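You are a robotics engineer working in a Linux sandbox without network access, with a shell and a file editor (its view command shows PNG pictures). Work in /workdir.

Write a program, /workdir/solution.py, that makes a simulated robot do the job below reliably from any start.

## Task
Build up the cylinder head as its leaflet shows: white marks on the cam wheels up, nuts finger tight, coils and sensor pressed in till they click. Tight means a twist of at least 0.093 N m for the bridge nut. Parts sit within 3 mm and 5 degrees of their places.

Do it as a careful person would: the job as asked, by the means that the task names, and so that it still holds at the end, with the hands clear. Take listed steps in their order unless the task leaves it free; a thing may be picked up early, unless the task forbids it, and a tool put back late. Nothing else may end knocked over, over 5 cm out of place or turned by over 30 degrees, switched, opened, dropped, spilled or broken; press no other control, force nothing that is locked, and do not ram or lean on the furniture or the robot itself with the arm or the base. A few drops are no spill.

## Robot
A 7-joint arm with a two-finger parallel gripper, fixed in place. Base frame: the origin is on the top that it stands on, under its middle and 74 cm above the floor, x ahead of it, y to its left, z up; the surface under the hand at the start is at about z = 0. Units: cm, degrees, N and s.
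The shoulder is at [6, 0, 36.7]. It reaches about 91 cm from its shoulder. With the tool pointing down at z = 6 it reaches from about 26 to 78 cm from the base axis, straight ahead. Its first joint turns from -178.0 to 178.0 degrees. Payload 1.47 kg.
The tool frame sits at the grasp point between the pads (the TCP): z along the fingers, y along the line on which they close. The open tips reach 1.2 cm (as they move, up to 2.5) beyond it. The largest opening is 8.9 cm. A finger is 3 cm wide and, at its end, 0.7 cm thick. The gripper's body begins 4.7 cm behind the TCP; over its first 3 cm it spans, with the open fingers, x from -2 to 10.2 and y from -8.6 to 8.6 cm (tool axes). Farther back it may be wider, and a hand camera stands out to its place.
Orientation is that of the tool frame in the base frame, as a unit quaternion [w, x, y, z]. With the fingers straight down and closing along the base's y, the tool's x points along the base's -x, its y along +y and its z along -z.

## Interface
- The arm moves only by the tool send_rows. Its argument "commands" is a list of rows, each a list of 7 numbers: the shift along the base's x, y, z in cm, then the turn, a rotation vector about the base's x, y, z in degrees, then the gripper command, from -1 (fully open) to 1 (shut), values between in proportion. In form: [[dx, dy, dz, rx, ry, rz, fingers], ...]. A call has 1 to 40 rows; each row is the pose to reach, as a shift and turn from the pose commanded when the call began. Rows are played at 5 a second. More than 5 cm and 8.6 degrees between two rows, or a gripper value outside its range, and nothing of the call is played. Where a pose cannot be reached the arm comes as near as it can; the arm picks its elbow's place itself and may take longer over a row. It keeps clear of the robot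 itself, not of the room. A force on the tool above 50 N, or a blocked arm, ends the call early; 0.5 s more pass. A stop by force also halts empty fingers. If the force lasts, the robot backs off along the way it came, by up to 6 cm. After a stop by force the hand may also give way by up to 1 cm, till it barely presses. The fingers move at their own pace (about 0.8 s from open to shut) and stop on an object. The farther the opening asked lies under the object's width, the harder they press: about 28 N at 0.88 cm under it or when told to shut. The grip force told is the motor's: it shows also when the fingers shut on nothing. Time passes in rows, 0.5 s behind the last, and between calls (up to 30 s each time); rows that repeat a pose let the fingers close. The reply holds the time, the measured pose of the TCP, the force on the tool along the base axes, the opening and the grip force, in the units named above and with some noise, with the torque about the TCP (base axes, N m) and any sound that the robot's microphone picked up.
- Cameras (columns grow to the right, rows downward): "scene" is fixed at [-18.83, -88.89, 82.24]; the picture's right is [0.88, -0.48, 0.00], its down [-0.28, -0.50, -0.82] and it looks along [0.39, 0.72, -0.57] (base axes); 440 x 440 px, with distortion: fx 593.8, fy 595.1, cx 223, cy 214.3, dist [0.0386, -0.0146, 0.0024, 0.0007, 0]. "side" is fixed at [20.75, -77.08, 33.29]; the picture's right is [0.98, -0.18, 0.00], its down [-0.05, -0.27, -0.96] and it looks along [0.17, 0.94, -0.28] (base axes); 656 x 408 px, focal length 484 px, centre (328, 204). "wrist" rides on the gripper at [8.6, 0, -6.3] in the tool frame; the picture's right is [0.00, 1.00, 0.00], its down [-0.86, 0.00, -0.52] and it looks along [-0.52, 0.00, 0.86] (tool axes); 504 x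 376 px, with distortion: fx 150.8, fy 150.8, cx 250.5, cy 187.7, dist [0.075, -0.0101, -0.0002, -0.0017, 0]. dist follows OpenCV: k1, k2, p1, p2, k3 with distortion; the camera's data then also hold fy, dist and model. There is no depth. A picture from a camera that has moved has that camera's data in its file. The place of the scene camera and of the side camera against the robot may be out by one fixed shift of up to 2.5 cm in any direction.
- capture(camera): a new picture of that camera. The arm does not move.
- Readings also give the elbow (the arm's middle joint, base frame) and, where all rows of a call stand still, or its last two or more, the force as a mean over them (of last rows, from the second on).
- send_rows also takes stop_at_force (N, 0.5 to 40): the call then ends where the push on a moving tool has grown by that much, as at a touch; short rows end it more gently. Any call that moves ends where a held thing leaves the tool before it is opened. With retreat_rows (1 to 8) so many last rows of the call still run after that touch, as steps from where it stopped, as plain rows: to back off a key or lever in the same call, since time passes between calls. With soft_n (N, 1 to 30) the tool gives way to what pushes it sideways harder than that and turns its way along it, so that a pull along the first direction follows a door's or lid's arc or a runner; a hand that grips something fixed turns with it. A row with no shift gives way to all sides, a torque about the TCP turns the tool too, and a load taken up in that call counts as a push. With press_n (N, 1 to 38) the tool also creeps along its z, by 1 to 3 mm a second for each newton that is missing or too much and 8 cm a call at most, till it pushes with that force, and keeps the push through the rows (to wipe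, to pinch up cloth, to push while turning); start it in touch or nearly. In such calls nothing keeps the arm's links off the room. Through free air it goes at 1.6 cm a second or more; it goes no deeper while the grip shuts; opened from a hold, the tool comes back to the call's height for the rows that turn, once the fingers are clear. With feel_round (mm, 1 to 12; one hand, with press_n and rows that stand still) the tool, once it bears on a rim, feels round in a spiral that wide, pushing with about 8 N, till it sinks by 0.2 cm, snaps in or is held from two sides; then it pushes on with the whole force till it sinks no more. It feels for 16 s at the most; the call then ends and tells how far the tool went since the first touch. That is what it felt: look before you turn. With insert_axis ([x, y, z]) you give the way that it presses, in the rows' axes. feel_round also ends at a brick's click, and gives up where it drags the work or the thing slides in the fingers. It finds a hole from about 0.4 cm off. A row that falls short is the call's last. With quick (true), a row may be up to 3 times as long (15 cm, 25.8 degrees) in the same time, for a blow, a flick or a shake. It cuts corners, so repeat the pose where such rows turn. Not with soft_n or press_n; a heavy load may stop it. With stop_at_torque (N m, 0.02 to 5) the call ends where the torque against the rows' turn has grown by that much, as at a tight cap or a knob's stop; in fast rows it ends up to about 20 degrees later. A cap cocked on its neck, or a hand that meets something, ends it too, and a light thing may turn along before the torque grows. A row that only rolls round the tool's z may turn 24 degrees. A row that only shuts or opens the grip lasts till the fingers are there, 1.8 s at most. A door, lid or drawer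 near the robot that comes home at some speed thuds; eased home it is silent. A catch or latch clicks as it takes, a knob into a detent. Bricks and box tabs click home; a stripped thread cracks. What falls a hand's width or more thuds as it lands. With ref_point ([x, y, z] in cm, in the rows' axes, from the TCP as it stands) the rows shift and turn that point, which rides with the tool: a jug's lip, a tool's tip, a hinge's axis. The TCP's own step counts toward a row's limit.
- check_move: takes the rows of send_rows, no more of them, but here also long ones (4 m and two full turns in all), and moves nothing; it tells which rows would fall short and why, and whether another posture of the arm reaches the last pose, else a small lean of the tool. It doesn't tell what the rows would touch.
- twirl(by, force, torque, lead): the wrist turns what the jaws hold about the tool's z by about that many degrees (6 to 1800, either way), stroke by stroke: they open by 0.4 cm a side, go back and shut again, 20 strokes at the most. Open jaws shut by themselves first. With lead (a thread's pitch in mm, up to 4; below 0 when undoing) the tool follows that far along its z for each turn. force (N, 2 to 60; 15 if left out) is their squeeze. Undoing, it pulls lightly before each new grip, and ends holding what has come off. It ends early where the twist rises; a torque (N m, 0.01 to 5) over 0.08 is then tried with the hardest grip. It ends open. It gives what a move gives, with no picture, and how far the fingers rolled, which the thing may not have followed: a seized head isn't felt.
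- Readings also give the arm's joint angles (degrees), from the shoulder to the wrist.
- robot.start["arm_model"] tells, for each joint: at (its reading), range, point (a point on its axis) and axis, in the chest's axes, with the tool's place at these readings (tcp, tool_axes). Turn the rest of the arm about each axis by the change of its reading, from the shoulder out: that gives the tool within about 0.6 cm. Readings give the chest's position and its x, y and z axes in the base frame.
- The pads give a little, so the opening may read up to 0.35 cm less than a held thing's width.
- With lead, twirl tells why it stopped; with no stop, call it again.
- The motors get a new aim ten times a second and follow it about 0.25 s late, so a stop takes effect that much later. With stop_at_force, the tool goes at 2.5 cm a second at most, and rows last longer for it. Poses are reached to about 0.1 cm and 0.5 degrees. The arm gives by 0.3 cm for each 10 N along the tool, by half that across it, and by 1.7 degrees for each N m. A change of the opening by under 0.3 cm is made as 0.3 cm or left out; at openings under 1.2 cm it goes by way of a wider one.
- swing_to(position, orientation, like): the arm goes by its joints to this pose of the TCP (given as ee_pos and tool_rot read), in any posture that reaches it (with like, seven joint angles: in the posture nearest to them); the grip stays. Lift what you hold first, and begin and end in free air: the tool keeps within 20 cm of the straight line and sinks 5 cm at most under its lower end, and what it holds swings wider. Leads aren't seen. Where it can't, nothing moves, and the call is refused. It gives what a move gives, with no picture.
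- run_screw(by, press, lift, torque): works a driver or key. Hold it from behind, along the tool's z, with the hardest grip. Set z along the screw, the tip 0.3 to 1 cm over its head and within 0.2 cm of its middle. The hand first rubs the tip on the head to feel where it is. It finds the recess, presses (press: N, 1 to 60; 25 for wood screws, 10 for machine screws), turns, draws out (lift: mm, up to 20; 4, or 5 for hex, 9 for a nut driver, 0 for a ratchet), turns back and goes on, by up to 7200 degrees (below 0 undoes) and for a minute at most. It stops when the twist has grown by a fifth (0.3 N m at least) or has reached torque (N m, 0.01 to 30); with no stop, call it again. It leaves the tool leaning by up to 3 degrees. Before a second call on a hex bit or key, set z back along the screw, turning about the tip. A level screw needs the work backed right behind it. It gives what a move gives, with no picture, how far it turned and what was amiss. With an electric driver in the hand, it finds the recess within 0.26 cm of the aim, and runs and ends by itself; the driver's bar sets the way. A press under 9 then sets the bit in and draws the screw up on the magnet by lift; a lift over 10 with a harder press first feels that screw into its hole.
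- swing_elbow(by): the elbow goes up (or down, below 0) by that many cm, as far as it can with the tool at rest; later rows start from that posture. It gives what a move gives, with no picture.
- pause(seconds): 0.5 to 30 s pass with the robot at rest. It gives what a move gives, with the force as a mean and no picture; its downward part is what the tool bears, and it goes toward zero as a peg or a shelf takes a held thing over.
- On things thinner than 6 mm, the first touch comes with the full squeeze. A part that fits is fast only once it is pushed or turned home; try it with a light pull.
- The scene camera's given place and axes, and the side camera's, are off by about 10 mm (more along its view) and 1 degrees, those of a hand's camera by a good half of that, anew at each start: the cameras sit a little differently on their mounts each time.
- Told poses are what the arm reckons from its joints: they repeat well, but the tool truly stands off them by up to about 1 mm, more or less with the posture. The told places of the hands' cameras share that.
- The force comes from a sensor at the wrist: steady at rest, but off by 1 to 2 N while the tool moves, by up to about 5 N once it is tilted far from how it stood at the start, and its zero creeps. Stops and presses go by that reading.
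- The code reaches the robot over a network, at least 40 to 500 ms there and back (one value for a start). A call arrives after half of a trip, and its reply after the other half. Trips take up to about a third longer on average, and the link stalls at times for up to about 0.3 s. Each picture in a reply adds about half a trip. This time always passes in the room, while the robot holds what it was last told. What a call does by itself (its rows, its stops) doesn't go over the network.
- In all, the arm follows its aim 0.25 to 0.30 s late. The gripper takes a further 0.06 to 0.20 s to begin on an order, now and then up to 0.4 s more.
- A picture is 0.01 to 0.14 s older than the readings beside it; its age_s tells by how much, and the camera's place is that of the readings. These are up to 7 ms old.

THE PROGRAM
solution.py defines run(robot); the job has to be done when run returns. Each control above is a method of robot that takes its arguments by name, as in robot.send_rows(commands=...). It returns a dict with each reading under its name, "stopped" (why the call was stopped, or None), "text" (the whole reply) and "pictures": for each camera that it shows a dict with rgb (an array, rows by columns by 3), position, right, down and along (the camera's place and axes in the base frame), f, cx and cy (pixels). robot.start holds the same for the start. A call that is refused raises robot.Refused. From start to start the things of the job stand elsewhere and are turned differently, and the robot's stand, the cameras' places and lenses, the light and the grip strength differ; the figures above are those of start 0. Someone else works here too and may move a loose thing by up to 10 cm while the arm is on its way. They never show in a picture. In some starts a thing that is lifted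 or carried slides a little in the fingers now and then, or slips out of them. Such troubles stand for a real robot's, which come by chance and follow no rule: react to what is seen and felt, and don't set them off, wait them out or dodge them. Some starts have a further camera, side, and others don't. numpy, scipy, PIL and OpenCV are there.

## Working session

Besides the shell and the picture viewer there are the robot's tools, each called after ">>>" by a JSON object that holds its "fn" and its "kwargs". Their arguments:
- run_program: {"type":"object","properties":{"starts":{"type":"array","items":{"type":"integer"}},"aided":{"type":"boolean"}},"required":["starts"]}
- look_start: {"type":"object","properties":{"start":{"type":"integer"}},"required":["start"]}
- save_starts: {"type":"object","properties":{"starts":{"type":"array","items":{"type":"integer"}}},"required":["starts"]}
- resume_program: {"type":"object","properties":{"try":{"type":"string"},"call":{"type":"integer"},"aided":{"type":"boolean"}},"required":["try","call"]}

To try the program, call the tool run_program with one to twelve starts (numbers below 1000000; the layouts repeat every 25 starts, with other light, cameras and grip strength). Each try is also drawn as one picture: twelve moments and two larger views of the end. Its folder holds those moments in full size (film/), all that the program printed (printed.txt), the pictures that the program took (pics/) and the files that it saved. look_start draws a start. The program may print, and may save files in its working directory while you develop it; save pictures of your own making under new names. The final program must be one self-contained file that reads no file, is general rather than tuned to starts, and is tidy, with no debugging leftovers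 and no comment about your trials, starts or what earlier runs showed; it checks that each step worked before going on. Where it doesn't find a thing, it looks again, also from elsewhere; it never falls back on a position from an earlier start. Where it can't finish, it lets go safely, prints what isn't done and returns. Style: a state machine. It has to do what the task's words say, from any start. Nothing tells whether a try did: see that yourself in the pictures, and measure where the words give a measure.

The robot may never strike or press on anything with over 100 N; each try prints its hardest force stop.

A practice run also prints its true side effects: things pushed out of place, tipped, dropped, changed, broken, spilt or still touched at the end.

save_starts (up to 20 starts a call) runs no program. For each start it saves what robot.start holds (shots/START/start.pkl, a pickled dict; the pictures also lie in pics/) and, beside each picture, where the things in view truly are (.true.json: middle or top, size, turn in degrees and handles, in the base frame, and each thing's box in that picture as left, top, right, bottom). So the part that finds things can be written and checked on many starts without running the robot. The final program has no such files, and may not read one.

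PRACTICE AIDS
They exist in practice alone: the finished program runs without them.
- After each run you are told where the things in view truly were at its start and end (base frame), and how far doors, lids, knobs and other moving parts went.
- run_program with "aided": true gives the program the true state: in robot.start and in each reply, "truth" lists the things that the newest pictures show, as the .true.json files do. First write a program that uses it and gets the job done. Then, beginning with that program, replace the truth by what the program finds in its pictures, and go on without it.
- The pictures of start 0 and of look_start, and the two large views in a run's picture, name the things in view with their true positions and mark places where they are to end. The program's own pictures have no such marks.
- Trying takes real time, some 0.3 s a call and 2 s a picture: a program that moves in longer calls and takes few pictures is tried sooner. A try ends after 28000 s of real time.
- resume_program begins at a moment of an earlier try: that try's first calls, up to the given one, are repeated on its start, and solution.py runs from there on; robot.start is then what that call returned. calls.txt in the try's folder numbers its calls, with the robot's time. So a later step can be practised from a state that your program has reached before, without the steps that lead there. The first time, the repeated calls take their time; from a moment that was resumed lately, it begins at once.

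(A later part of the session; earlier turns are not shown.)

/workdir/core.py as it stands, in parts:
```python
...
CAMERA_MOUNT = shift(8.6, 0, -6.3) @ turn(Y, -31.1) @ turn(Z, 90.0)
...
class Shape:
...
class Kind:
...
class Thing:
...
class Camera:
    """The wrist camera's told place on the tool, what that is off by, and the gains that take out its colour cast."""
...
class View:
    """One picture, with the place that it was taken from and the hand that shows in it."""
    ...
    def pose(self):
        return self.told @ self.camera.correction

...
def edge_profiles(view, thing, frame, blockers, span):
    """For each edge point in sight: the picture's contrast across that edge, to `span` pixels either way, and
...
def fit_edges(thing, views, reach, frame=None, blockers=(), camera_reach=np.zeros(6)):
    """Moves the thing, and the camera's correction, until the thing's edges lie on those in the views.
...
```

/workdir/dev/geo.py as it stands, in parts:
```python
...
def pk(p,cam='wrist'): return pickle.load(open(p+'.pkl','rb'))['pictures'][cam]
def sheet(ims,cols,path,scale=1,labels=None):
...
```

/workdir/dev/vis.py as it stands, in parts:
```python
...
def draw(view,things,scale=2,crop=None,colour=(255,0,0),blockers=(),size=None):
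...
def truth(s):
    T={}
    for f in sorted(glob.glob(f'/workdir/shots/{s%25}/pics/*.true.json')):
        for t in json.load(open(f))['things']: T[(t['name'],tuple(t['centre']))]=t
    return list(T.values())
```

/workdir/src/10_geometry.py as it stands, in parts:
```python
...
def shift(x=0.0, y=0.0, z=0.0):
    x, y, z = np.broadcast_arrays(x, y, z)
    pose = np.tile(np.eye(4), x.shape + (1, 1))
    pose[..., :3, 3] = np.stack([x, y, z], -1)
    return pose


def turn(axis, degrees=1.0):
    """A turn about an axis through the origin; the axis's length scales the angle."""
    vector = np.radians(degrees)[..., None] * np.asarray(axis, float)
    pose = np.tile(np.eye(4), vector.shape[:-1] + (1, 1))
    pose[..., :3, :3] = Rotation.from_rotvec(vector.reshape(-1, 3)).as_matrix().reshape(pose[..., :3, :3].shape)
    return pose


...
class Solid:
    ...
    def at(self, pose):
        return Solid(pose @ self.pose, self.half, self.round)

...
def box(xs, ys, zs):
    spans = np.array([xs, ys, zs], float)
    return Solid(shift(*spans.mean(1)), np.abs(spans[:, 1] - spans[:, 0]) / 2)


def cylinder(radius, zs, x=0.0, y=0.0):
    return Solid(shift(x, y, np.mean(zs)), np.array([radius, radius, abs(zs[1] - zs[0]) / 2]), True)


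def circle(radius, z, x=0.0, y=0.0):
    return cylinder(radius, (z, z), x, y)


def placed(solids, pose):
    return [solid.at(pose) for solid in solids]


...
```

```bash
cd /workdir && cat dev/vis.py dev/m1.py dev/ylib.py && ls dev runs v | head -150
```

```text
import sys,pickle,time,json,glob
sys.path.insert(0,'/workdir'); sys.path.insert(0,'/workdir/dev')
from core import *
import core
from geo import sheet, pk
np.set_printoptions(linewidth=200,suppress=True,precision=2)
def draw(view,things,scale=2,crop=None,colour=(255,0,0),blockers=(),size=None):
    pts=[]
    for t in things:
        sh=t.kind.shape; eye=apply(inverse(t.pose),view.eye)
        P=np.concatenate([s.edges(eye,sh.step)[0] for s in sh.outlines]); P=P[~hidden(eye,P,[s.grown(-.02) for s in sh.solids])]
        P=apply(t.pose,P); P=P[view.sees(P,blockers)]; pts.append(view.pixels(view.local(P)))
    uv=np.concatenate(pts) if pts else np.zeros((0,2)); im=view.rgb; o=np.zeros(2)
    if crop is not None and len(uv):
        mid=(uv.min(0)+uv.max(0))/2; h=int(max(np.ptp(uv,axis=0).max()/2+crop,16)); o=np.round(mid-h).astype(int)
        im=cv2.copyMakeBorder(im,400,400,400,400,0)[o[1]+400:o[1]+400+2*h,o[0]+400:o[0]+400+2*h]
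        if size: scale=size/(2*h)
    elif crop is not None: return np.zeros((size or 50,size or 50,3),np.uint8)
    im=np.ascontiguousarray(cv2.resize(im,None,fx=scale,fy=scale,interpolation=cv2.INTER_CUBIC))
    for p in (uv-o+.5)*scale-.5: cv2.circle(im,(int(round(p[0]*4)),int(round(p[1]*4))),4,colour,-1,cv2.LINE_AA,2)
    return im
def truth(s):
    T={}
    for f in sorted(glob.glob(f'/workdir/shots/{s%25}/pics/*.true.json')):
        for t in json.load(open(f))['things']: T[(t['name'],tuple(t['centre']))]=t
    return list(T.values())
from vis import *
cam=Camera(CAMERA_MOUNT)
V=[View(pk(f'runs/004_start0/head{k}'),cam,8.9) for k in range(15) if k!=13]
both=(-1,1)
solids=[box((-10.6,10.6),(-7.75,7.75),(0,7))]+[box((s*8.6,s*10.6),y,(7,9.6)) for s in both for y in ((-7.75,-5.4),(-3,3),(5.4,7.75))]+[box((s*8.6,s*10.6),(-7.75,7.75),(7,8.6)) for s in both]+[cylinder(.4,(9.6,12.5),s*9.6,t*6.6) for s in both for t in both]+[cylinder(1.5,(3,8.3),12.5)]
bores=[circle(1.53,7,x,y) for x in (-6.1,-2.3,2.3,6.1) for y in (-4.2,4.2)]; wells=[circle(1.15,7,x) for x in (-4.2,4.2)]
rings=[circle(r,7,0,y) for y in (-6.4,6.4) for r in (1.07,.6)]
studs=solids[-5:-1]
H=Thing(Kind('h',Shape(solids,bores+wells+rings+studs+solids[1:7])),shift(28,20,0)@turn(Z,-90.))
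t=time.time()
for i in range(2): print(fit_edges(H,V,[.3,.3,.1,0,0,1],camera_reach=[.4,.4,.4,1,1,1]),time.time()-t,H.pose[:3,3],heading(H.pose[:3,0]),cam.correction[:3,3],turn_between(shift(),cam.correction))
np.save('dev/corr0.npy',cam.correction); np.save('dev/head0.npy',H.pose)
def probe(name,outl,reach=(.2,.2,.2,0,0,0),V=V,H=H,solids=solids):
    T=Thing(Kind('h',Shape(solids,outl,.25)),H.pose.copy()); q=fit_edges(T,V,reach,frame=H.pose@outl[0].pose)
    print(name,round(q or 0,2),(inverse(H.pose)@T.pose@outl[0].pose)[:3,3])
if __name__=='__main__':
    for b in bores[:4]+wells+rings+studs: probe(str(b.half),[b])
    ims=[draw(V[k],[H],crop=25,size=800) for k in (0,4,11,12)]
    sheet(ims,2,'v/a.png')

import pickle, time
def quat(pose):
    x,y,z,w=Rotation.from_matrix(pose[:3,:3]).as_quat(); return [float(v) for v in (w,x,y,z)]
def pose_of(r):
    w,x,y,z=r['tool_rot']; p=shift(*r['ee_pos']); p[:3,:3]=Rotation.from_quat([x,y,z,w]).as_matrix(); return p
class A:
    def __init__(s,robot):
        s.r=robot; s.take(robot.start); s.aim=s.pose; s.g=-1.0; s.v=True
    def take(s,r):
        s.last=r; s.pose=pose_of(r); s.q=np.array(r['joint angles'],float)
    def show(s,tag,text=False):
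        l=s.last; f=lambda v,n=2:' '.join(f'{x:.{n}f}' for x in v)
        if s.v: print(f"{tag} t{l['time_s']} p {f(l['ee_pos'])} | err {f(s.pose[:3,3]-s.aim[:3,3])} / {f(turn_between(s.aim,s.pose),1)} F {f(l['ft_force'],1)} T {f(l['torque'],3)} gap {l['finger_gap']} {l['grip_force']} {l['stopped'] or ''}")
        if text: print('   >>',' | '.join(x for x in l['text'].split('\n') if not x.startswith(('time_s','ee_pos','tool_rot','ft_force','torque:','finger_gap','grip_force','joint angles','elbow','chest','joints allow'))))
    def go(s,T=None,gap=None,step=4.,astep=8.,hold=0,tag='go',text=False,**kw):
        T=s.aim if T is None else T
        if gap is not None: s.g=float(np.clip(1-gap/4.46,-1,1))
        d=T[:3,3]-s.aim[:3,3]; w=turn_between(s.aim,T)
        n=int(max(1,np.ceil(length(d)/step),np.ceil(length(w)/astep)))
        rows=[[*map(float,d*(i+1)/n),*map(float,w*(i+1)/n),s.g] for i in range(n)]
        rows+=[rows[-1]]*hold
        s.take(s.r.send_rows(commands=rows,**kw)); s.aim=T
        s.show(tag,text or bool(s.last['stopped']))
        if s.last['stopped'] or 'press_n' in kw or 'soft_n' in kw: s.aim=s.pose
        return s.last
    def swing(s,T,tag='swing'):
        Q=postures(T[None],np.arange(-170,171,5.))[0]; c=posture_cost(Q)+np.abs(Q-s.q).max(-1)/400
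        q=Q[np.nanargmin(c)]
        s.take(s.r.swing_to(position=[float(v) for v in T[:3,3]],orientation=quat(T),like=[float(v) for v in q])); s.aim=T
        s.show(tag)
    def pause(s,t=0.5,tag='pause'):
        s.take(s.r.pause(seconds=t)); s.show(tag)
    def call(s,name,**kw):
        s.take(getattr(s.r,name)(**kw)); s.show(name,True); s.aim=s.pose
    def snap(s,name,cam='wrist'):
        r=s.r.capture(camera=cam); r=dict(r); r['pose']=s.pose; r['gap']=s.last['finger_gap']
        pickle.dump(r,open(f'{name}.pkl','wb')); return r
def down(x,y,z,yaw=0): return shift(x,y,z)@turn(Z,float(yaw))@POINTING_DOWN
def up(T,dz): return shift(0,0,dz)@T
HEAD0=shift(28,20,0)@turn(Z,-90.)
dev:
ba.py
corr0.npy
e1.py
e2.py
e3.py
f1.py
f2.py
f3.py
f4.py
f5.py
f6.py
geo.py
head0.npy
m1.py
mos.py
vis.py
x0.npy
xlib.py
ylib.py

runs:
003_start0
004_start0
005_start1
005_start2
006_start0
006_start1
006_start10
006_start11
006_start2
006_start3
006_start4
006_start5
006_start6
006_start7
006_start8
006_start9
007_start0
008_start0
009_start0
010_start0
011_start0
011_start9
012_start0
013_start12
013_start13
013_start14
013_start15
013_start16
013_start17
013_start18
013_start19
013_start20
013_start21
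013_start22
013_start23

v:
a.png
b.png
s0_scene.png
s0_side.png
s0_wrist.png
side0.png
side1.png
side2.png
wrist0.png
wrist1.png
wrist2.png
```

```bash
cd /workdir && cat dev/geo.py | head -60; cat dev/e3.py; python3 - <<'E'
import sys; sys.path.insert(0,'dev')
from vis import *
S=pickle.load(open('runs/006_start0/survey.pkl','rb'))
print(type(S), len(S), S[0].keys() if isinstance(S,list) else S.keys())
E
```

```text
import numpy as np, cv2, json, pickle
from scipy.spatial.transform import Rotation as Rot
def loadpic(p):
    c=json.load(open(p+'.json')); c={k:(np.array(v) if isinstance(v,list) else v) for k,v in c.items()}
    c['rgb']=cv2.imread(p+'.png')[:,:,::-1].copy(); return c
def KD(c):
    return np.array([[c['f'],0,c['cx']],[0,c.get('fy',c['f']),c['cy']],[0,0,1.]]), np.array(c.get('dist',[0,0,0,0,0]),float)
def Rc(c): return np.array([c['right'],c['down'],c['along']],float)
def proj(c,P):
    K,D=KD(c); Q=(np.atleast_2d(P)-c['position'])@Rc(c).T
    return cv2.projectPoints(Q.reshape(-1,1,3),np.zeros(3),np.zeros(3),K,D)[0].reshape(-1,2)
def ray(c,uv):
    K,D=KD(c); n=cv2.undistortPointsIter(np.array(uv,float).reshape(-1,1,2),K,D,None,None,(3,50,1e-9)).reshape(-1,2)
    d=np.c_[n,np.ones(len(n))]@Rc(c); return d/np.linalg.norm(d,axis=1)[:,None]
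def onz(c,uv,z):
    d=ray(c,uv); return c['position']+d*((z-c['position'][2])/d[:,2])[:,None]
def tri(cs,uvs):
    A=np.zeros((3,3));b=np.zeros(3)
    for c,uv in zip(cs,uvs):
        d=ray(c,uv)[0];M=np.eye(3)-np.outer(d,d);A+=M;b+=M@c['position']
    return np.linalg.solve(A,b)
from PIL import Image, ImageDraw
def pk(p,cam='wrist'): return pickle.load(open(p+'.pkl','rb'))['pictures'][cam]
def sheet(ims,cols,path,scale=1,labels=None):
    ims=[cv2.resize(i,None,fx=scale,fy=scale,interpolation=cv2.INTER_CUBIC) if scale!=1 else i for i in ims]
    h=max(i.shape[0] for i in ims);w=max(i.shape[1] for i in ims);rows=-(-len(ims)//cols)
    W=np.zeros((rows*h,cols*w,3),np.uint8)
    for k,i in enumerate(ims):
        if i.ndim==2: i=np.dstack([i]*3)
        i=np.ascontiguousarray(i).copy()
        if labels is not None: cv2.putText(i,str(labels[k]),(3,14),0,0.5,(255,0,0),1)
        W[k//cols*h:k//cols*h+i.shape[0],k%cols*w:k%cols*w+i.shape[1]]=i
    Image.fromarray(W).save(path)
def rectify(c,o,u,v,w,h,res):
    a,b=np.meshgrid(np.arange(int(w/res))*res,np.arange(int(h/res))*res)
    P=np.array(o)+a[...,None]*np.array(u)+b[...,None]*np.array(v)
    uv=proj(c,P.reshape(-1,3)).reshape(*a.shape,2).astype(np.float32)
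    return cv2.remap(c['rgb'],uv[...,0],uv[...,1],cv2.INTER_CUBIC)
def grid(im,x0,y0,res,step=1,lab=2,sx=1,sy=1):
    im=im.copy();ov=im.copy();h,w=im.shape[:2]
    for k in range(-200,200):
        u=int(round((k*step-x0)*sx/res)); v=int(round((k*step-y0)*sy/res))
        if 0<=u<w: cv2.line(ov,(u,0),(u,h),(0,255,255) if k%lab==0 else (0,160,160),1)
        if 0<=v<h: cv2.line(ov,(0,v),(w,v),(0,255,255) if k%lab==0 else (0,160,160),1)
    im=cv2.addWeighted(im,0.75,ov,0.25,0)
    for k in range(-200,200,lab):
        u=int(round((k*step-x0)*sx/res)); v=int(round((k*step-y0)*sy/res))
        if 0<=u<w: cv2.putText(im,f'{k*step:g}',(u-5,10),0,0.38,(255,0,0),1)
        if 0<=v<h: cv2.putText(im,f'{k*step:g}',(0,v+4),0,0.38,(255,0,0),1)
    return im
def run(robot):
    x=X(robot); K=Kin(robot.start); x.show=lambda t:None
    x.go([*x.p[:2],max(36,x.p[2])])
    out=[]
    for az in (-105,-75,-45,-15,15,45,75,105):
        a=np.radians(az); p=[6+43*np.cos(a),43*np.sin(a),34]
        swing(x,K,p,down(az-90),q7=-90); out.append(robot.capture(camera='wrist')['pictures']['wrist'])
    pickle.dump(out,open('survey.pkl','wb'))
<class 'list'> 8 dict_keys(['position', 'right', 'down', 'along', 'f', 'cx', 'cy', 'fy', 'dist', 'model', 'age_s', 'rgb'])
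```

View /workdir/v/s0_side.png

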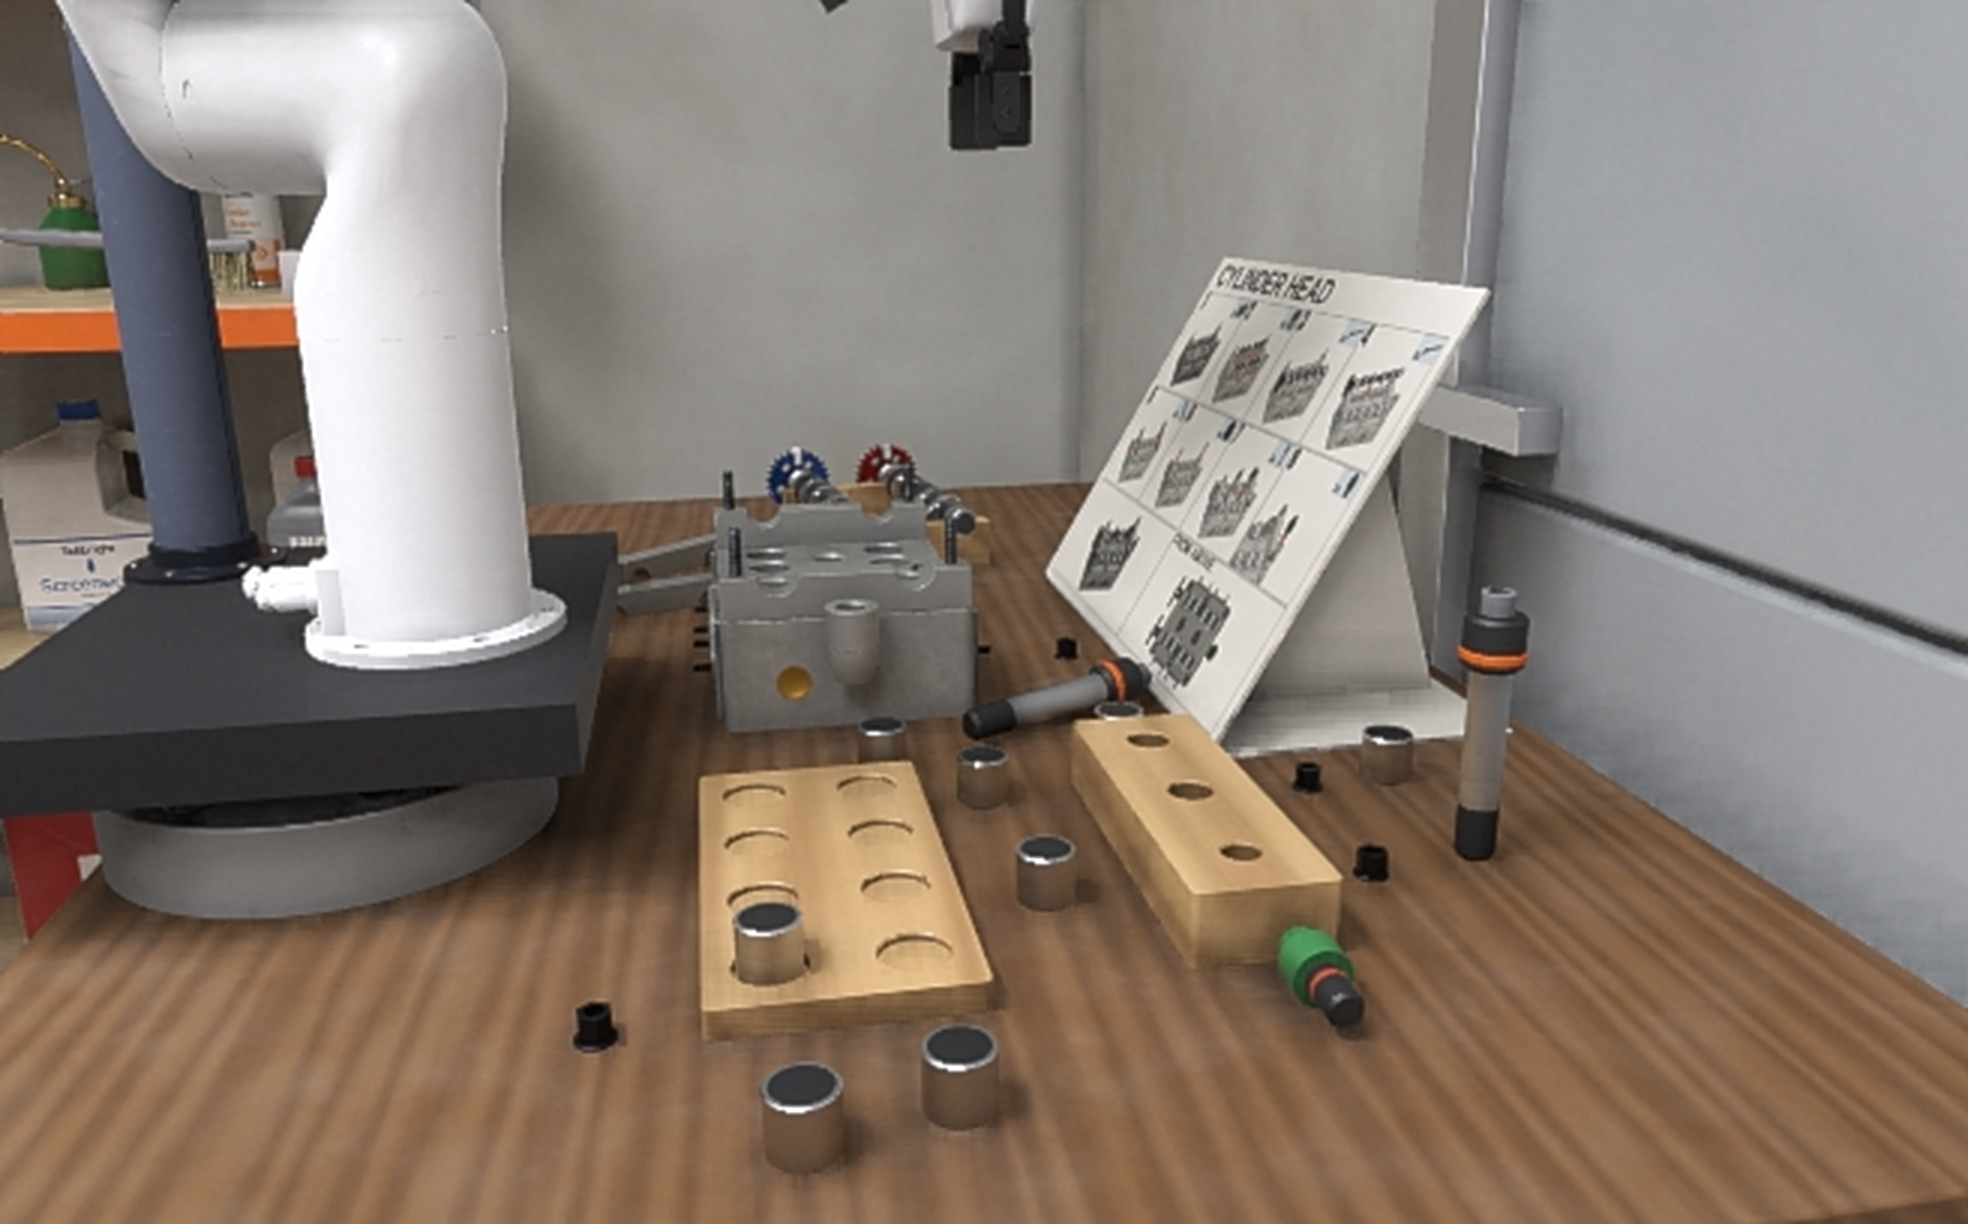

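```bash
cd /workdir && python3 - <<'E'
import sys; sys.path.insert(0,'dev')
from vis import *
S=pickle.load(open('runs/006_start0/survey.pkl','rb'))
sheet([s['rgb'] for s in S[1:7]],3,'v/a.png',scale=1.3)
E
```

```text
(no output)
```

View /workdir/v/a.png

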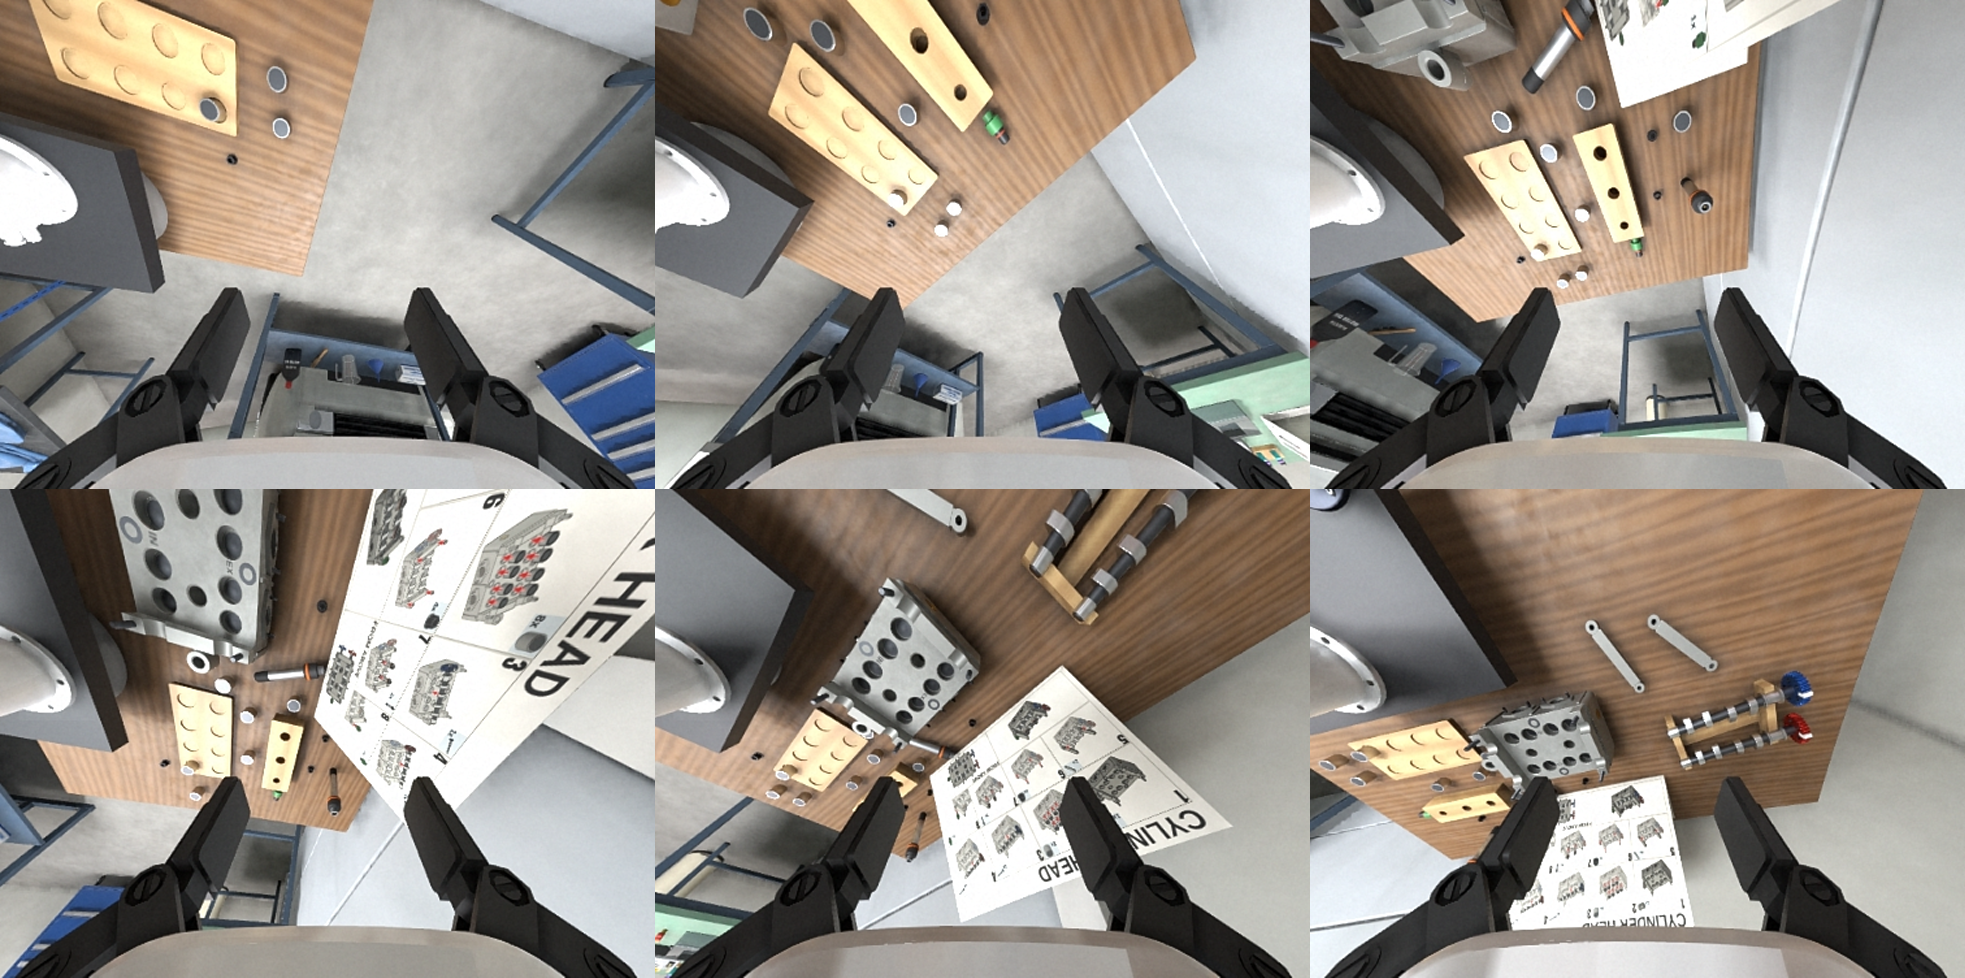

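```bash
cd /workdir && python3 - <<'E'
import sys; sys.path.insert(0,'dev')
from vis import *
seen={}
for s in range(25):
    for t in truth(s):
        seen.setdefault(t['name'],[]).append((s,t))
for k,v in seen.items(): print(k,len(v),v[0])
import os
print(sorted(os.listdir('runs/004_start0')))
for k in seen:
    if 'rack' in k or 'cradle' in k or 'stand' in k: print([(s,t['centre'],t['size']) for s,t in seen[k]][:6])
E
```

```text
cylinder head 25 (0, {'name': 'cylinder head', 'centre': [28.0, 18.3, 6.3], 'size': [25.4, 19.2, 12.5], 'yaw': -90.0, 'tilt': 0, 'foot_top_z': [0.0, 12.5], 'box': [185, 4, 354, 131]})
bucket tappet 200 (0, {'name': 'bucket tappet', 'centre': [42.9, 1.4, 1.3], 'size': [2.8, 2.8, 2.6], 'yaw': 63.0, 'tilt': 0, 'foot_top_z': [0.0, 2.6], 'box': [187, 144, 201, 157]})
inlet camshaft 25 (0, {'name': 'inlet camshaft', 'centre': [30.6, 57.1, 4.0], 'size': [25.6, 6.3, 6.3], 'yaw': -81.0, 'tilt': 1, 'foot_top_z': [0.8, 7.2], 'box': [378, 67, 515, 111]})
exhaust camshaft 25 (0, {'name': 'exhaust camshaft', 'centre': [39.6, 58.6, 4.0], 'size': [25.6, 6.3, 6.3], 'yaw': -81.0, 'tilt': 1, 'foot_top_z': [0.8, 7.2], 'box': [366, 110, 514, 153]})
bearing bridge 50 (0, {'name': 'bearing bridge', 'centre': [16.1, 50.4, 1.1], 'size': [2.0, 15.2, 2.1], 'yaw': 133.0, 'tilt': 0, 'foot_top_z': [0.0, 2.1], 'box': [441, -11, 480, 35]})
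bridge nut 75 (0, {'name': 'bridge nut', 'centre': [44.3, 19.4, 0.7], 'size': [1.6, 1.6, 1.3], 'yaw': -124.0, 'tilt': 0, 'foot_top_z': [0.0, 1.3], 'box': [257, 151, 263, 158]})
['calls.txt', 'film', 'film.png', 'grip0.pkl', 'grip1.pkl', 'grip2.pkl', 'grip3.pkl', 'grip4.pkl', 'grip5.pkl', 'gripw0.pkl', 'gripw1.pkl', 'gripw2.pkl', 'gripw3.pkl', 'gripw4.pkl', 'gripw5.pkl', 'head0.pkl', 'head1.pkl', 'head10.pkl', 'head11.pkl', 'head12.pkl', 'head13.pkl', 'head14.pkl', 'head2.pkl', 'head3.pkl', 'head4.pkl', 'head5.pkl', 'head6.pkl', 'head7.pkl', 'head8.pkl', 'head9.pkl', 'headr0.pkl', 'headr1.pkl', 'headr10.pkl', 'headr11.pkl', 'headr12.pkl', 'headr13.pkl', 'headr14.pkl', 'headr2.pkl', 'headr3.pkl', 'headr4.pkl', 'headr5.pkl', 'headr6.pkl', 'headr7.pkl', 'headr8.pkl', 'headr9.pkl', 'part0.pkl', 'part1.pkl', 'part10.pkl', 'part2.pkl', 'part3.pkl', 'part4.pkl', 'part5.pkl', 'part6.pkl', 'part7.pkl', 'part8.pkl', 'part9.pkl', 'partr0.pkl', 'partr1.pkl', 'partr10.pkl', 'partr2.pkl', 'partr3.pkl', 'partr4.pkl', 'partr5.pkl', 'partr6.pkl', 'partr7.pkl', 'partr8.pkl', 'partr9.pkl', 'pics', 'printed.txt', 'solution.py']
```

```bash
cd /workdir && python3 - <<'E'
import sys; sys.path.insert(0,'dev')
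from vis import *
import glob,re
fs=sorted(glob.glob('runs/004_start0/part*.pkl'),key=lambda f:int(re.findall(r'part(\d+)',f)[0]))
print(len(fs))
sheet([pk(f[:-4])['rgb'][:300] for f in fs],4,'v/a.png',labels=[f.split('/')[-1][:-4] for f in fs])
E
```

```text
Traceback (most recent call last):
  File "<stdin>", line 4, in <module>
  File "<stdin>", line 4, in <lambda>
IndexError: list index out of range
```

View /workdir/v/a.png

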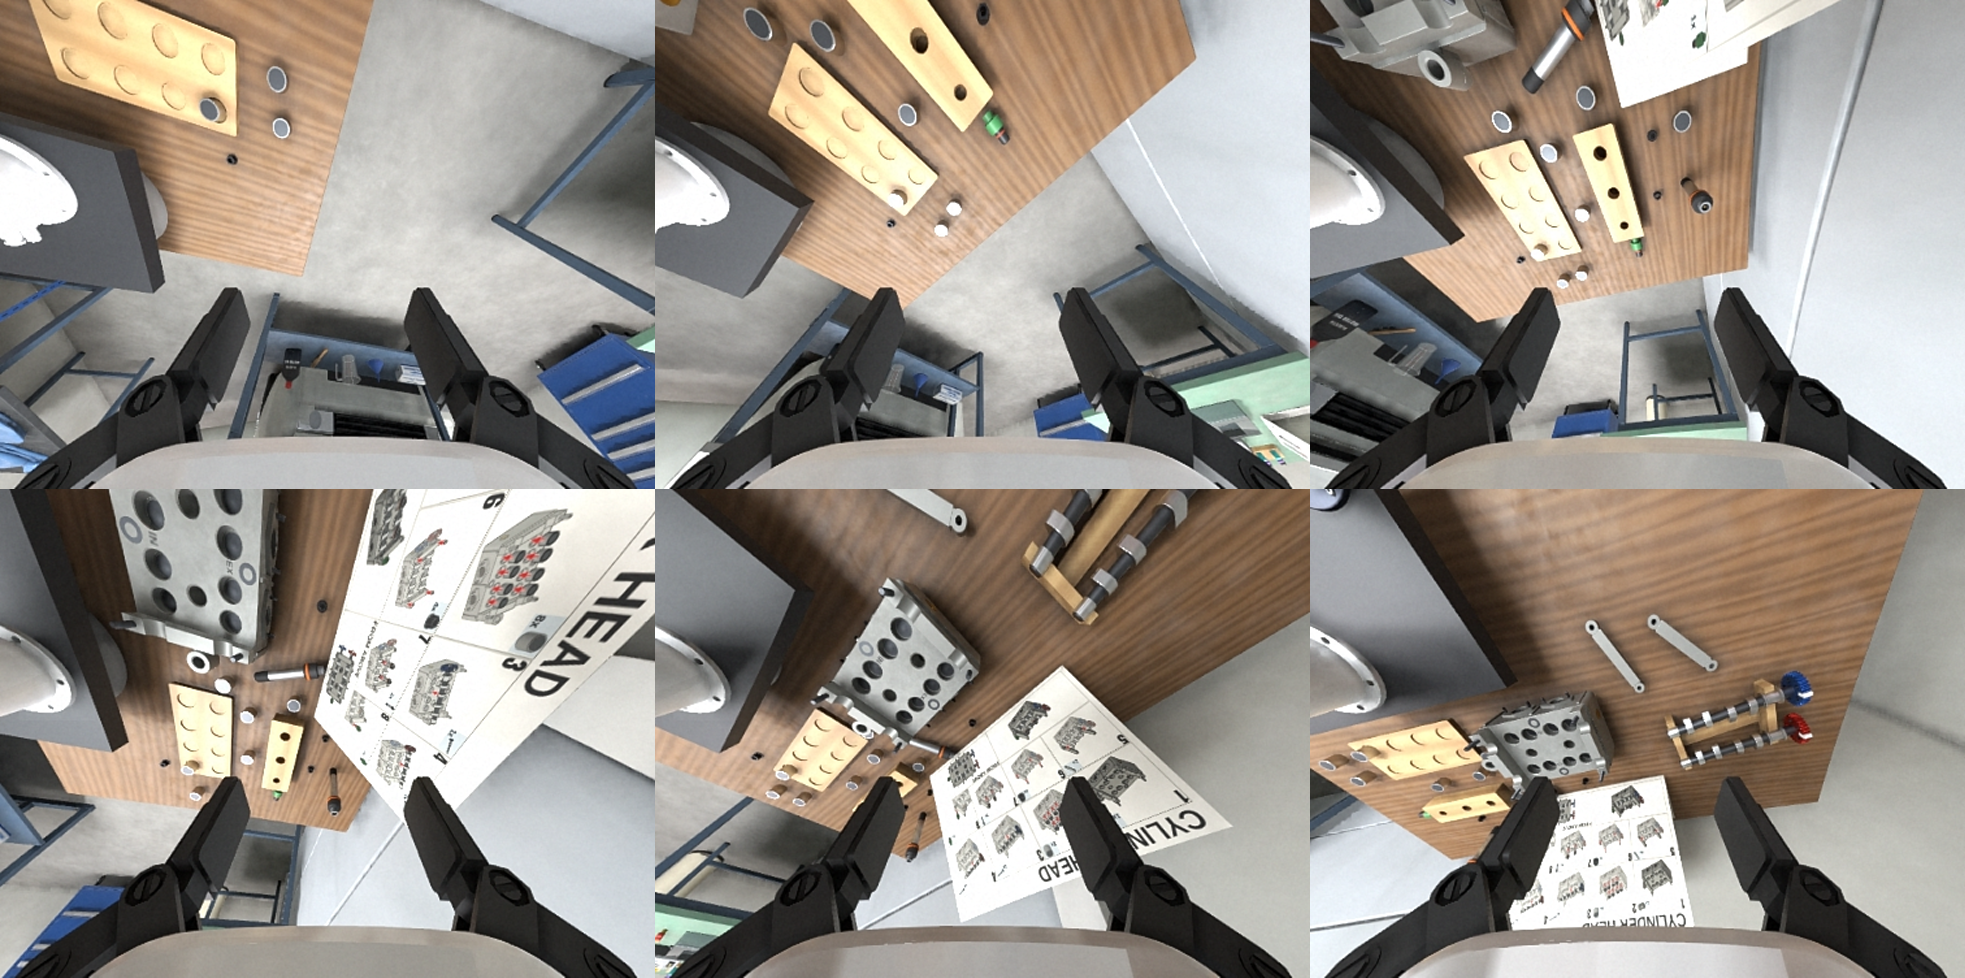

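```bash
cd /workdir && python3 - <<'E'
import sys; sys.path.insert(0,'dev')
from vis import *
sheet([pk(f'runs/004_start0/part{k}')['rgb'][:290] for k in range(11)],4,'v/a.png',labels=list(range(11)))
E
```

```text
(no output)
```

View /workdir/v/a.png

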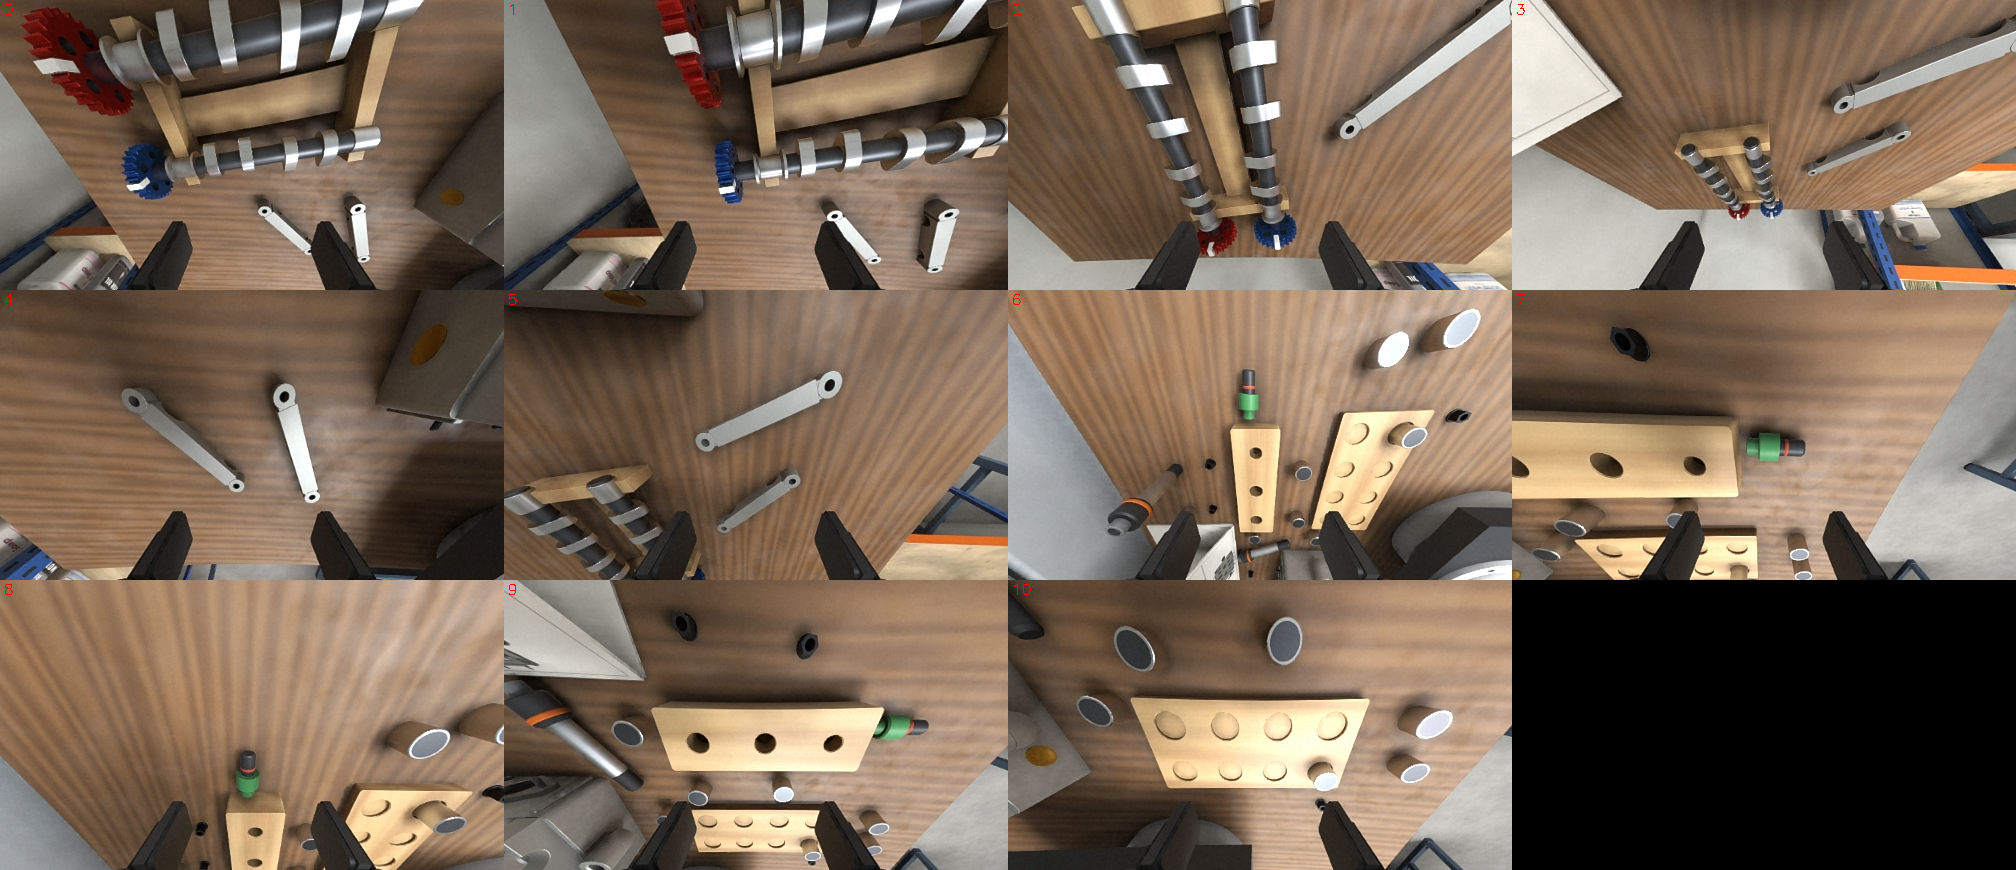

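```bash
cd /workdir && cat > dev/m2.py <<'E'
from vis import *
cam=Camera(CAMERA_MOUNT); cam.correction=np.load('dev/corr0.npy')
P=[View(pk(f'runs/004_start0/part{k}'),cam,8.9) for k in range(11)]
Hd=[View(pk(f'runs/004_start0/head{k}'),cam,8.9) for k in range(15) if k!=13]
both=(-1,1)
def escore(T,V,bl=()):
    c=np.concatenate([edge_profiles(v,T,shift(),bl,.5)[0] for v in V]); c=c[:,1]
    return np.mean(c*c/(c*c+.12**2)) if len(c) else 0
def dims(make,par,pose,V,reach,rounds=3,width=.3,bl=(),name=''):
    par=dict(par); T=Thing(Kind('x',make(**par)),pose)
    for r in range(rounds):
        q=fit_edges(T,V,np.array(reach)/(1+r),blockers=bl)
        for k in par:
            vals=par[k]+np.linspace(-width,width,9)/(1+r)
            sc=[escore(Thing(Kind('x',make(**{**par,k:v})),T.pose),V,bl) for v in vals]
            par[k]=vals[int(np.argmax(sc))]
        T.kind=Kind('x',make(**par))
    q=fit_edges(T,V,np.array(reach)/3,blockers=bl)
    print(name,'q',round(q,2),{k:round(float(v),2) for k,v in par.items()},T.pose[:3,3],'x',T.pose[:3,0],'z',T.pose[:3,2])
    return T
def S(s,step=.4): return Shape(s,s,step)
def rod(r,ss): return cylinder(r,ss).at(turn(Y,90.))
if __name__=='__main__':
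    out=[]
    def rack(L,w,W,h,m,mh): return S([box((s*L-w,s*L+w),(-W,W),(0,h)) for s in both]+[box((-L,L),(-m,m),(0,mh))],.8)
    c=(np.array([30.6,57.1])+[39.6,58.6])/2+2.1*np.array([np.cos(np.radians(-81)),np.sin(np.radians(-81))])
    def camshape(w0,w1,R,c0,c1,cw,cr,l0,l1,l2,l3,lw,lr,t0,t1,tr,sr):
        return S([rod(R,(w0,w1)),rod(cr,(c0-cw,c0+cw)),rod(cr,(c1-cw,c1+cw)),rod(tr,(c0,c1))]+[rod(lr,(l-lw,l+lw)) for l in (l0,l1,l2,l3)]+[rod(tr,(t0,t1)),rod(sr,(w1,t0))])
    cp=dict(w0=-12,w1=-11.2,R=3.1,c0=-8.9,c1=-6.1,cw=.2,cr=1.6,l0=-4,l1=-.3,l2=4.4,l3=8.2,lw=.62,lr=1.5,t0=10.6,t1=12.8,tr=1.2,sr=1.)
    A=dims(camshape,cp,shift(30.6,57.1,4)@turn(Z,-81.),P[:4],[.1,.1,.2,0,0,1],name='cam',rounds=2)
    B=Thing(A.kind,shift(39.6,58.6,4)@turn(Z,-81.)); print(fit_edges(B,P[:4],[.3,.3,.3,1,1,1]),B.pose[:3,3])
    bl=placed(A.kind.shape.solids,A.pose)+placed(A.kind.shape.solids,B.pose)
    R=dims(rack,dict(L=9.6,w=.9,W=7,h=3.5,m=1.5,mh=1),shift(*c,0)@turn(Z,-81.),P[:4]+[P[5]],[.5,.5,0,0,0,2],width=.8,rounds=4,bl=bl,name='rack')
    out+=[draw(P[k],[R],crop=15,size=500,blockers=bl) for k in (0,1,2)]+[draw(P[0],[A,B],crop=5,size=500)]
    def bridge(L,e,w,h,hr,he): return Shape([box((-L+e*.7,L-e*.7),(-w,w),(0,h))]+[cylinder(e,(0,he),s*L) for s in both],[box((-L+e*.7,L-e*.7),(-w,w),(0,h))]+[cylinder(e,(0,he),s*L) for s in both]+[circle(hr,he,s*L) for s in both],.3)
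    Br=dims(bridge,dict(L=6.6,e=1,w=1,h=2.1,hr=.45,he=2.1),shift(16.1,50.4,0)@turn(Z,43.),[P[k] for k in (0,1,3,4,5)],[.3,.3,0,0,0,2],name='bridge',width=.2)
    out+=[draw(P[5],[Br],crop=5,size=500)]
    def sensor(a,b,c,r0,r1,r2,o0,o1): return S([cylinder(r0,(0,a)),cylinder(r1,(a,b)),cylinder(r2,(b,c)),cylinder(r0+.06,(o0,o1))],.25)
    Se=dims(sensor,dict(a=2.4,b=4.4,c=5.6,r0=.8,r1=1.3,r2=.8,o0=1.5,o1=1.9),shift(43.25,-26.55,1.3)@turn(Z,88.5)@turn(Y,90.)@shift(0,0,-3.4),P[6:10],[.3,.3,.1,2,2,4],name='sensor',width=.2)
    out+=[draw(P[k],[Se],crop=8,size=500) for k in (6,7)]
    def coil(a,b,c,d,r0,r1,r2,r3,o0,o1): return S([cylinder(r0,(0,a)),cylinder(r1,(a,b)),cylinder(r2,(b,c)),cylinder(r3,(c,d)),cylinder(r2+.04,(o0,o1))],.3)
    K=dims(coil,dict(a=2.2,b=9.4,c=12.4,d=13.7,r0=1,r1=1,r2=1.5,r3=.85,o0=9.9,o1=10.6),shift(40.8,7.3,1.3)@turn(Z,23.)@turn(Y,86.6)@shift(0,0,-6.85),[P[9]]+Hd,[.4,.4,.2,2,2,4],name='coil',width=.4,bl=[box((20.2,35.8),(9.4,30.6),(0,9))])
    out+=[draw(P[9],[K],crop=8,size=500)]
    def slab(L,W,h): return S([box((-L,L),(-W,W),(0,h))],.8)
    Bl=dims(slab,dict(L=10.5,W=3.4,h=3.7),shift(42.5,-13,0)@turn(Z,90.),P[6:11],[1,1,0,0,0,4],name='block',width=.5,rounds=4)
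    Tr=dims(slab,dict(L=12,W=5.8,h=1.5),shift(26,-16,0)@turn(Z,80.),P[6:11],[2,2,0,0,0,10],name='tray',width=.5,rounds=4)
    out+=[draw(P[9],[Bl],crop=8,size=500),draw(P[10],[Tr],crop=8,size=500)]
    sheet(out,4,'v/a.png')
E
python3 dev/m2.py
```

```text
cam q 0.67 {'w0': -12.07, 'w1': -11.01, 'R': 3.1, 'c0': -8.9, 'c1': -6.1, 'cw': 0.12, 'cr': 1.6, 'l0': -4.04, 'l1': -0.22, 'l2': 4.4, 'l3': 8.27, 'lw': 0.66, 'lr': 1.5, 't0': 10.56, 't1': 12.69, 'tr': 1.16, 'sr': 1.04} [30.58 57.14  3.9 ] x [ 0.16 -0.99  0.  ] z [0. 0. 1.]
0.6155502730318055 [39.7  58.65  3.91]
rack q 0.64 {'L': 9.57, 'w': 0.8, 'W': 5.53, 'h': 3.88, 'm': 1.5, 'mh': 0.77} [36.01 55.93  0.  ] x [ 0.16 -0.99  0.  ] z [0. 0. 1.]
bridge q 0.77 {'L': 6.67, 'e': 1.02, 'w': 0.97, 'h': 1.98, 'hr': 0.38, 'he': 2.02} [16.14 50.35  0.  ] x [0.73 0.68 0.  ] z [0. 0. 1.]
sensor q 0.7 {'a': 2.41, 'b': 4.22, 'c': 5.42, 'r0': 0.78, 'r1': 1.3, 'r2': 0.8, 'o0': 1.53, 'o1': 1.88} [ 43.35 -29.84   1.14] x [-0.    0.02 -1.  ] z [0.03 1.   0.02]
coil q 0.72 {'a': 2.6, 'b': 9.63, 'c': 12.28, 'd': 13.38, 'r0': 1.0, 'r1': 0.97, 'r2': 1.37, 'r3': 0.8, 'o0': 10.12, 'o1': 10.73} [34.81  4.74  0.94] x [ 0.04  0.02 -1.  ] z [0.92 0.39 0.05]
block q 0.88 {'L': 10.5, 'W': 3.4, 'h': 3.53} [ 42.54 -13.01   0.  ] x [-0.  1.  0.] z [0. 0. 1.]
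tray q 0.69 {'L': 11.47, 'W': 5.83, 'h': 1.36} [ 24.54 -13.57   0.  ] x [-0.  1.  0.] z [0. 0. 1.]
```

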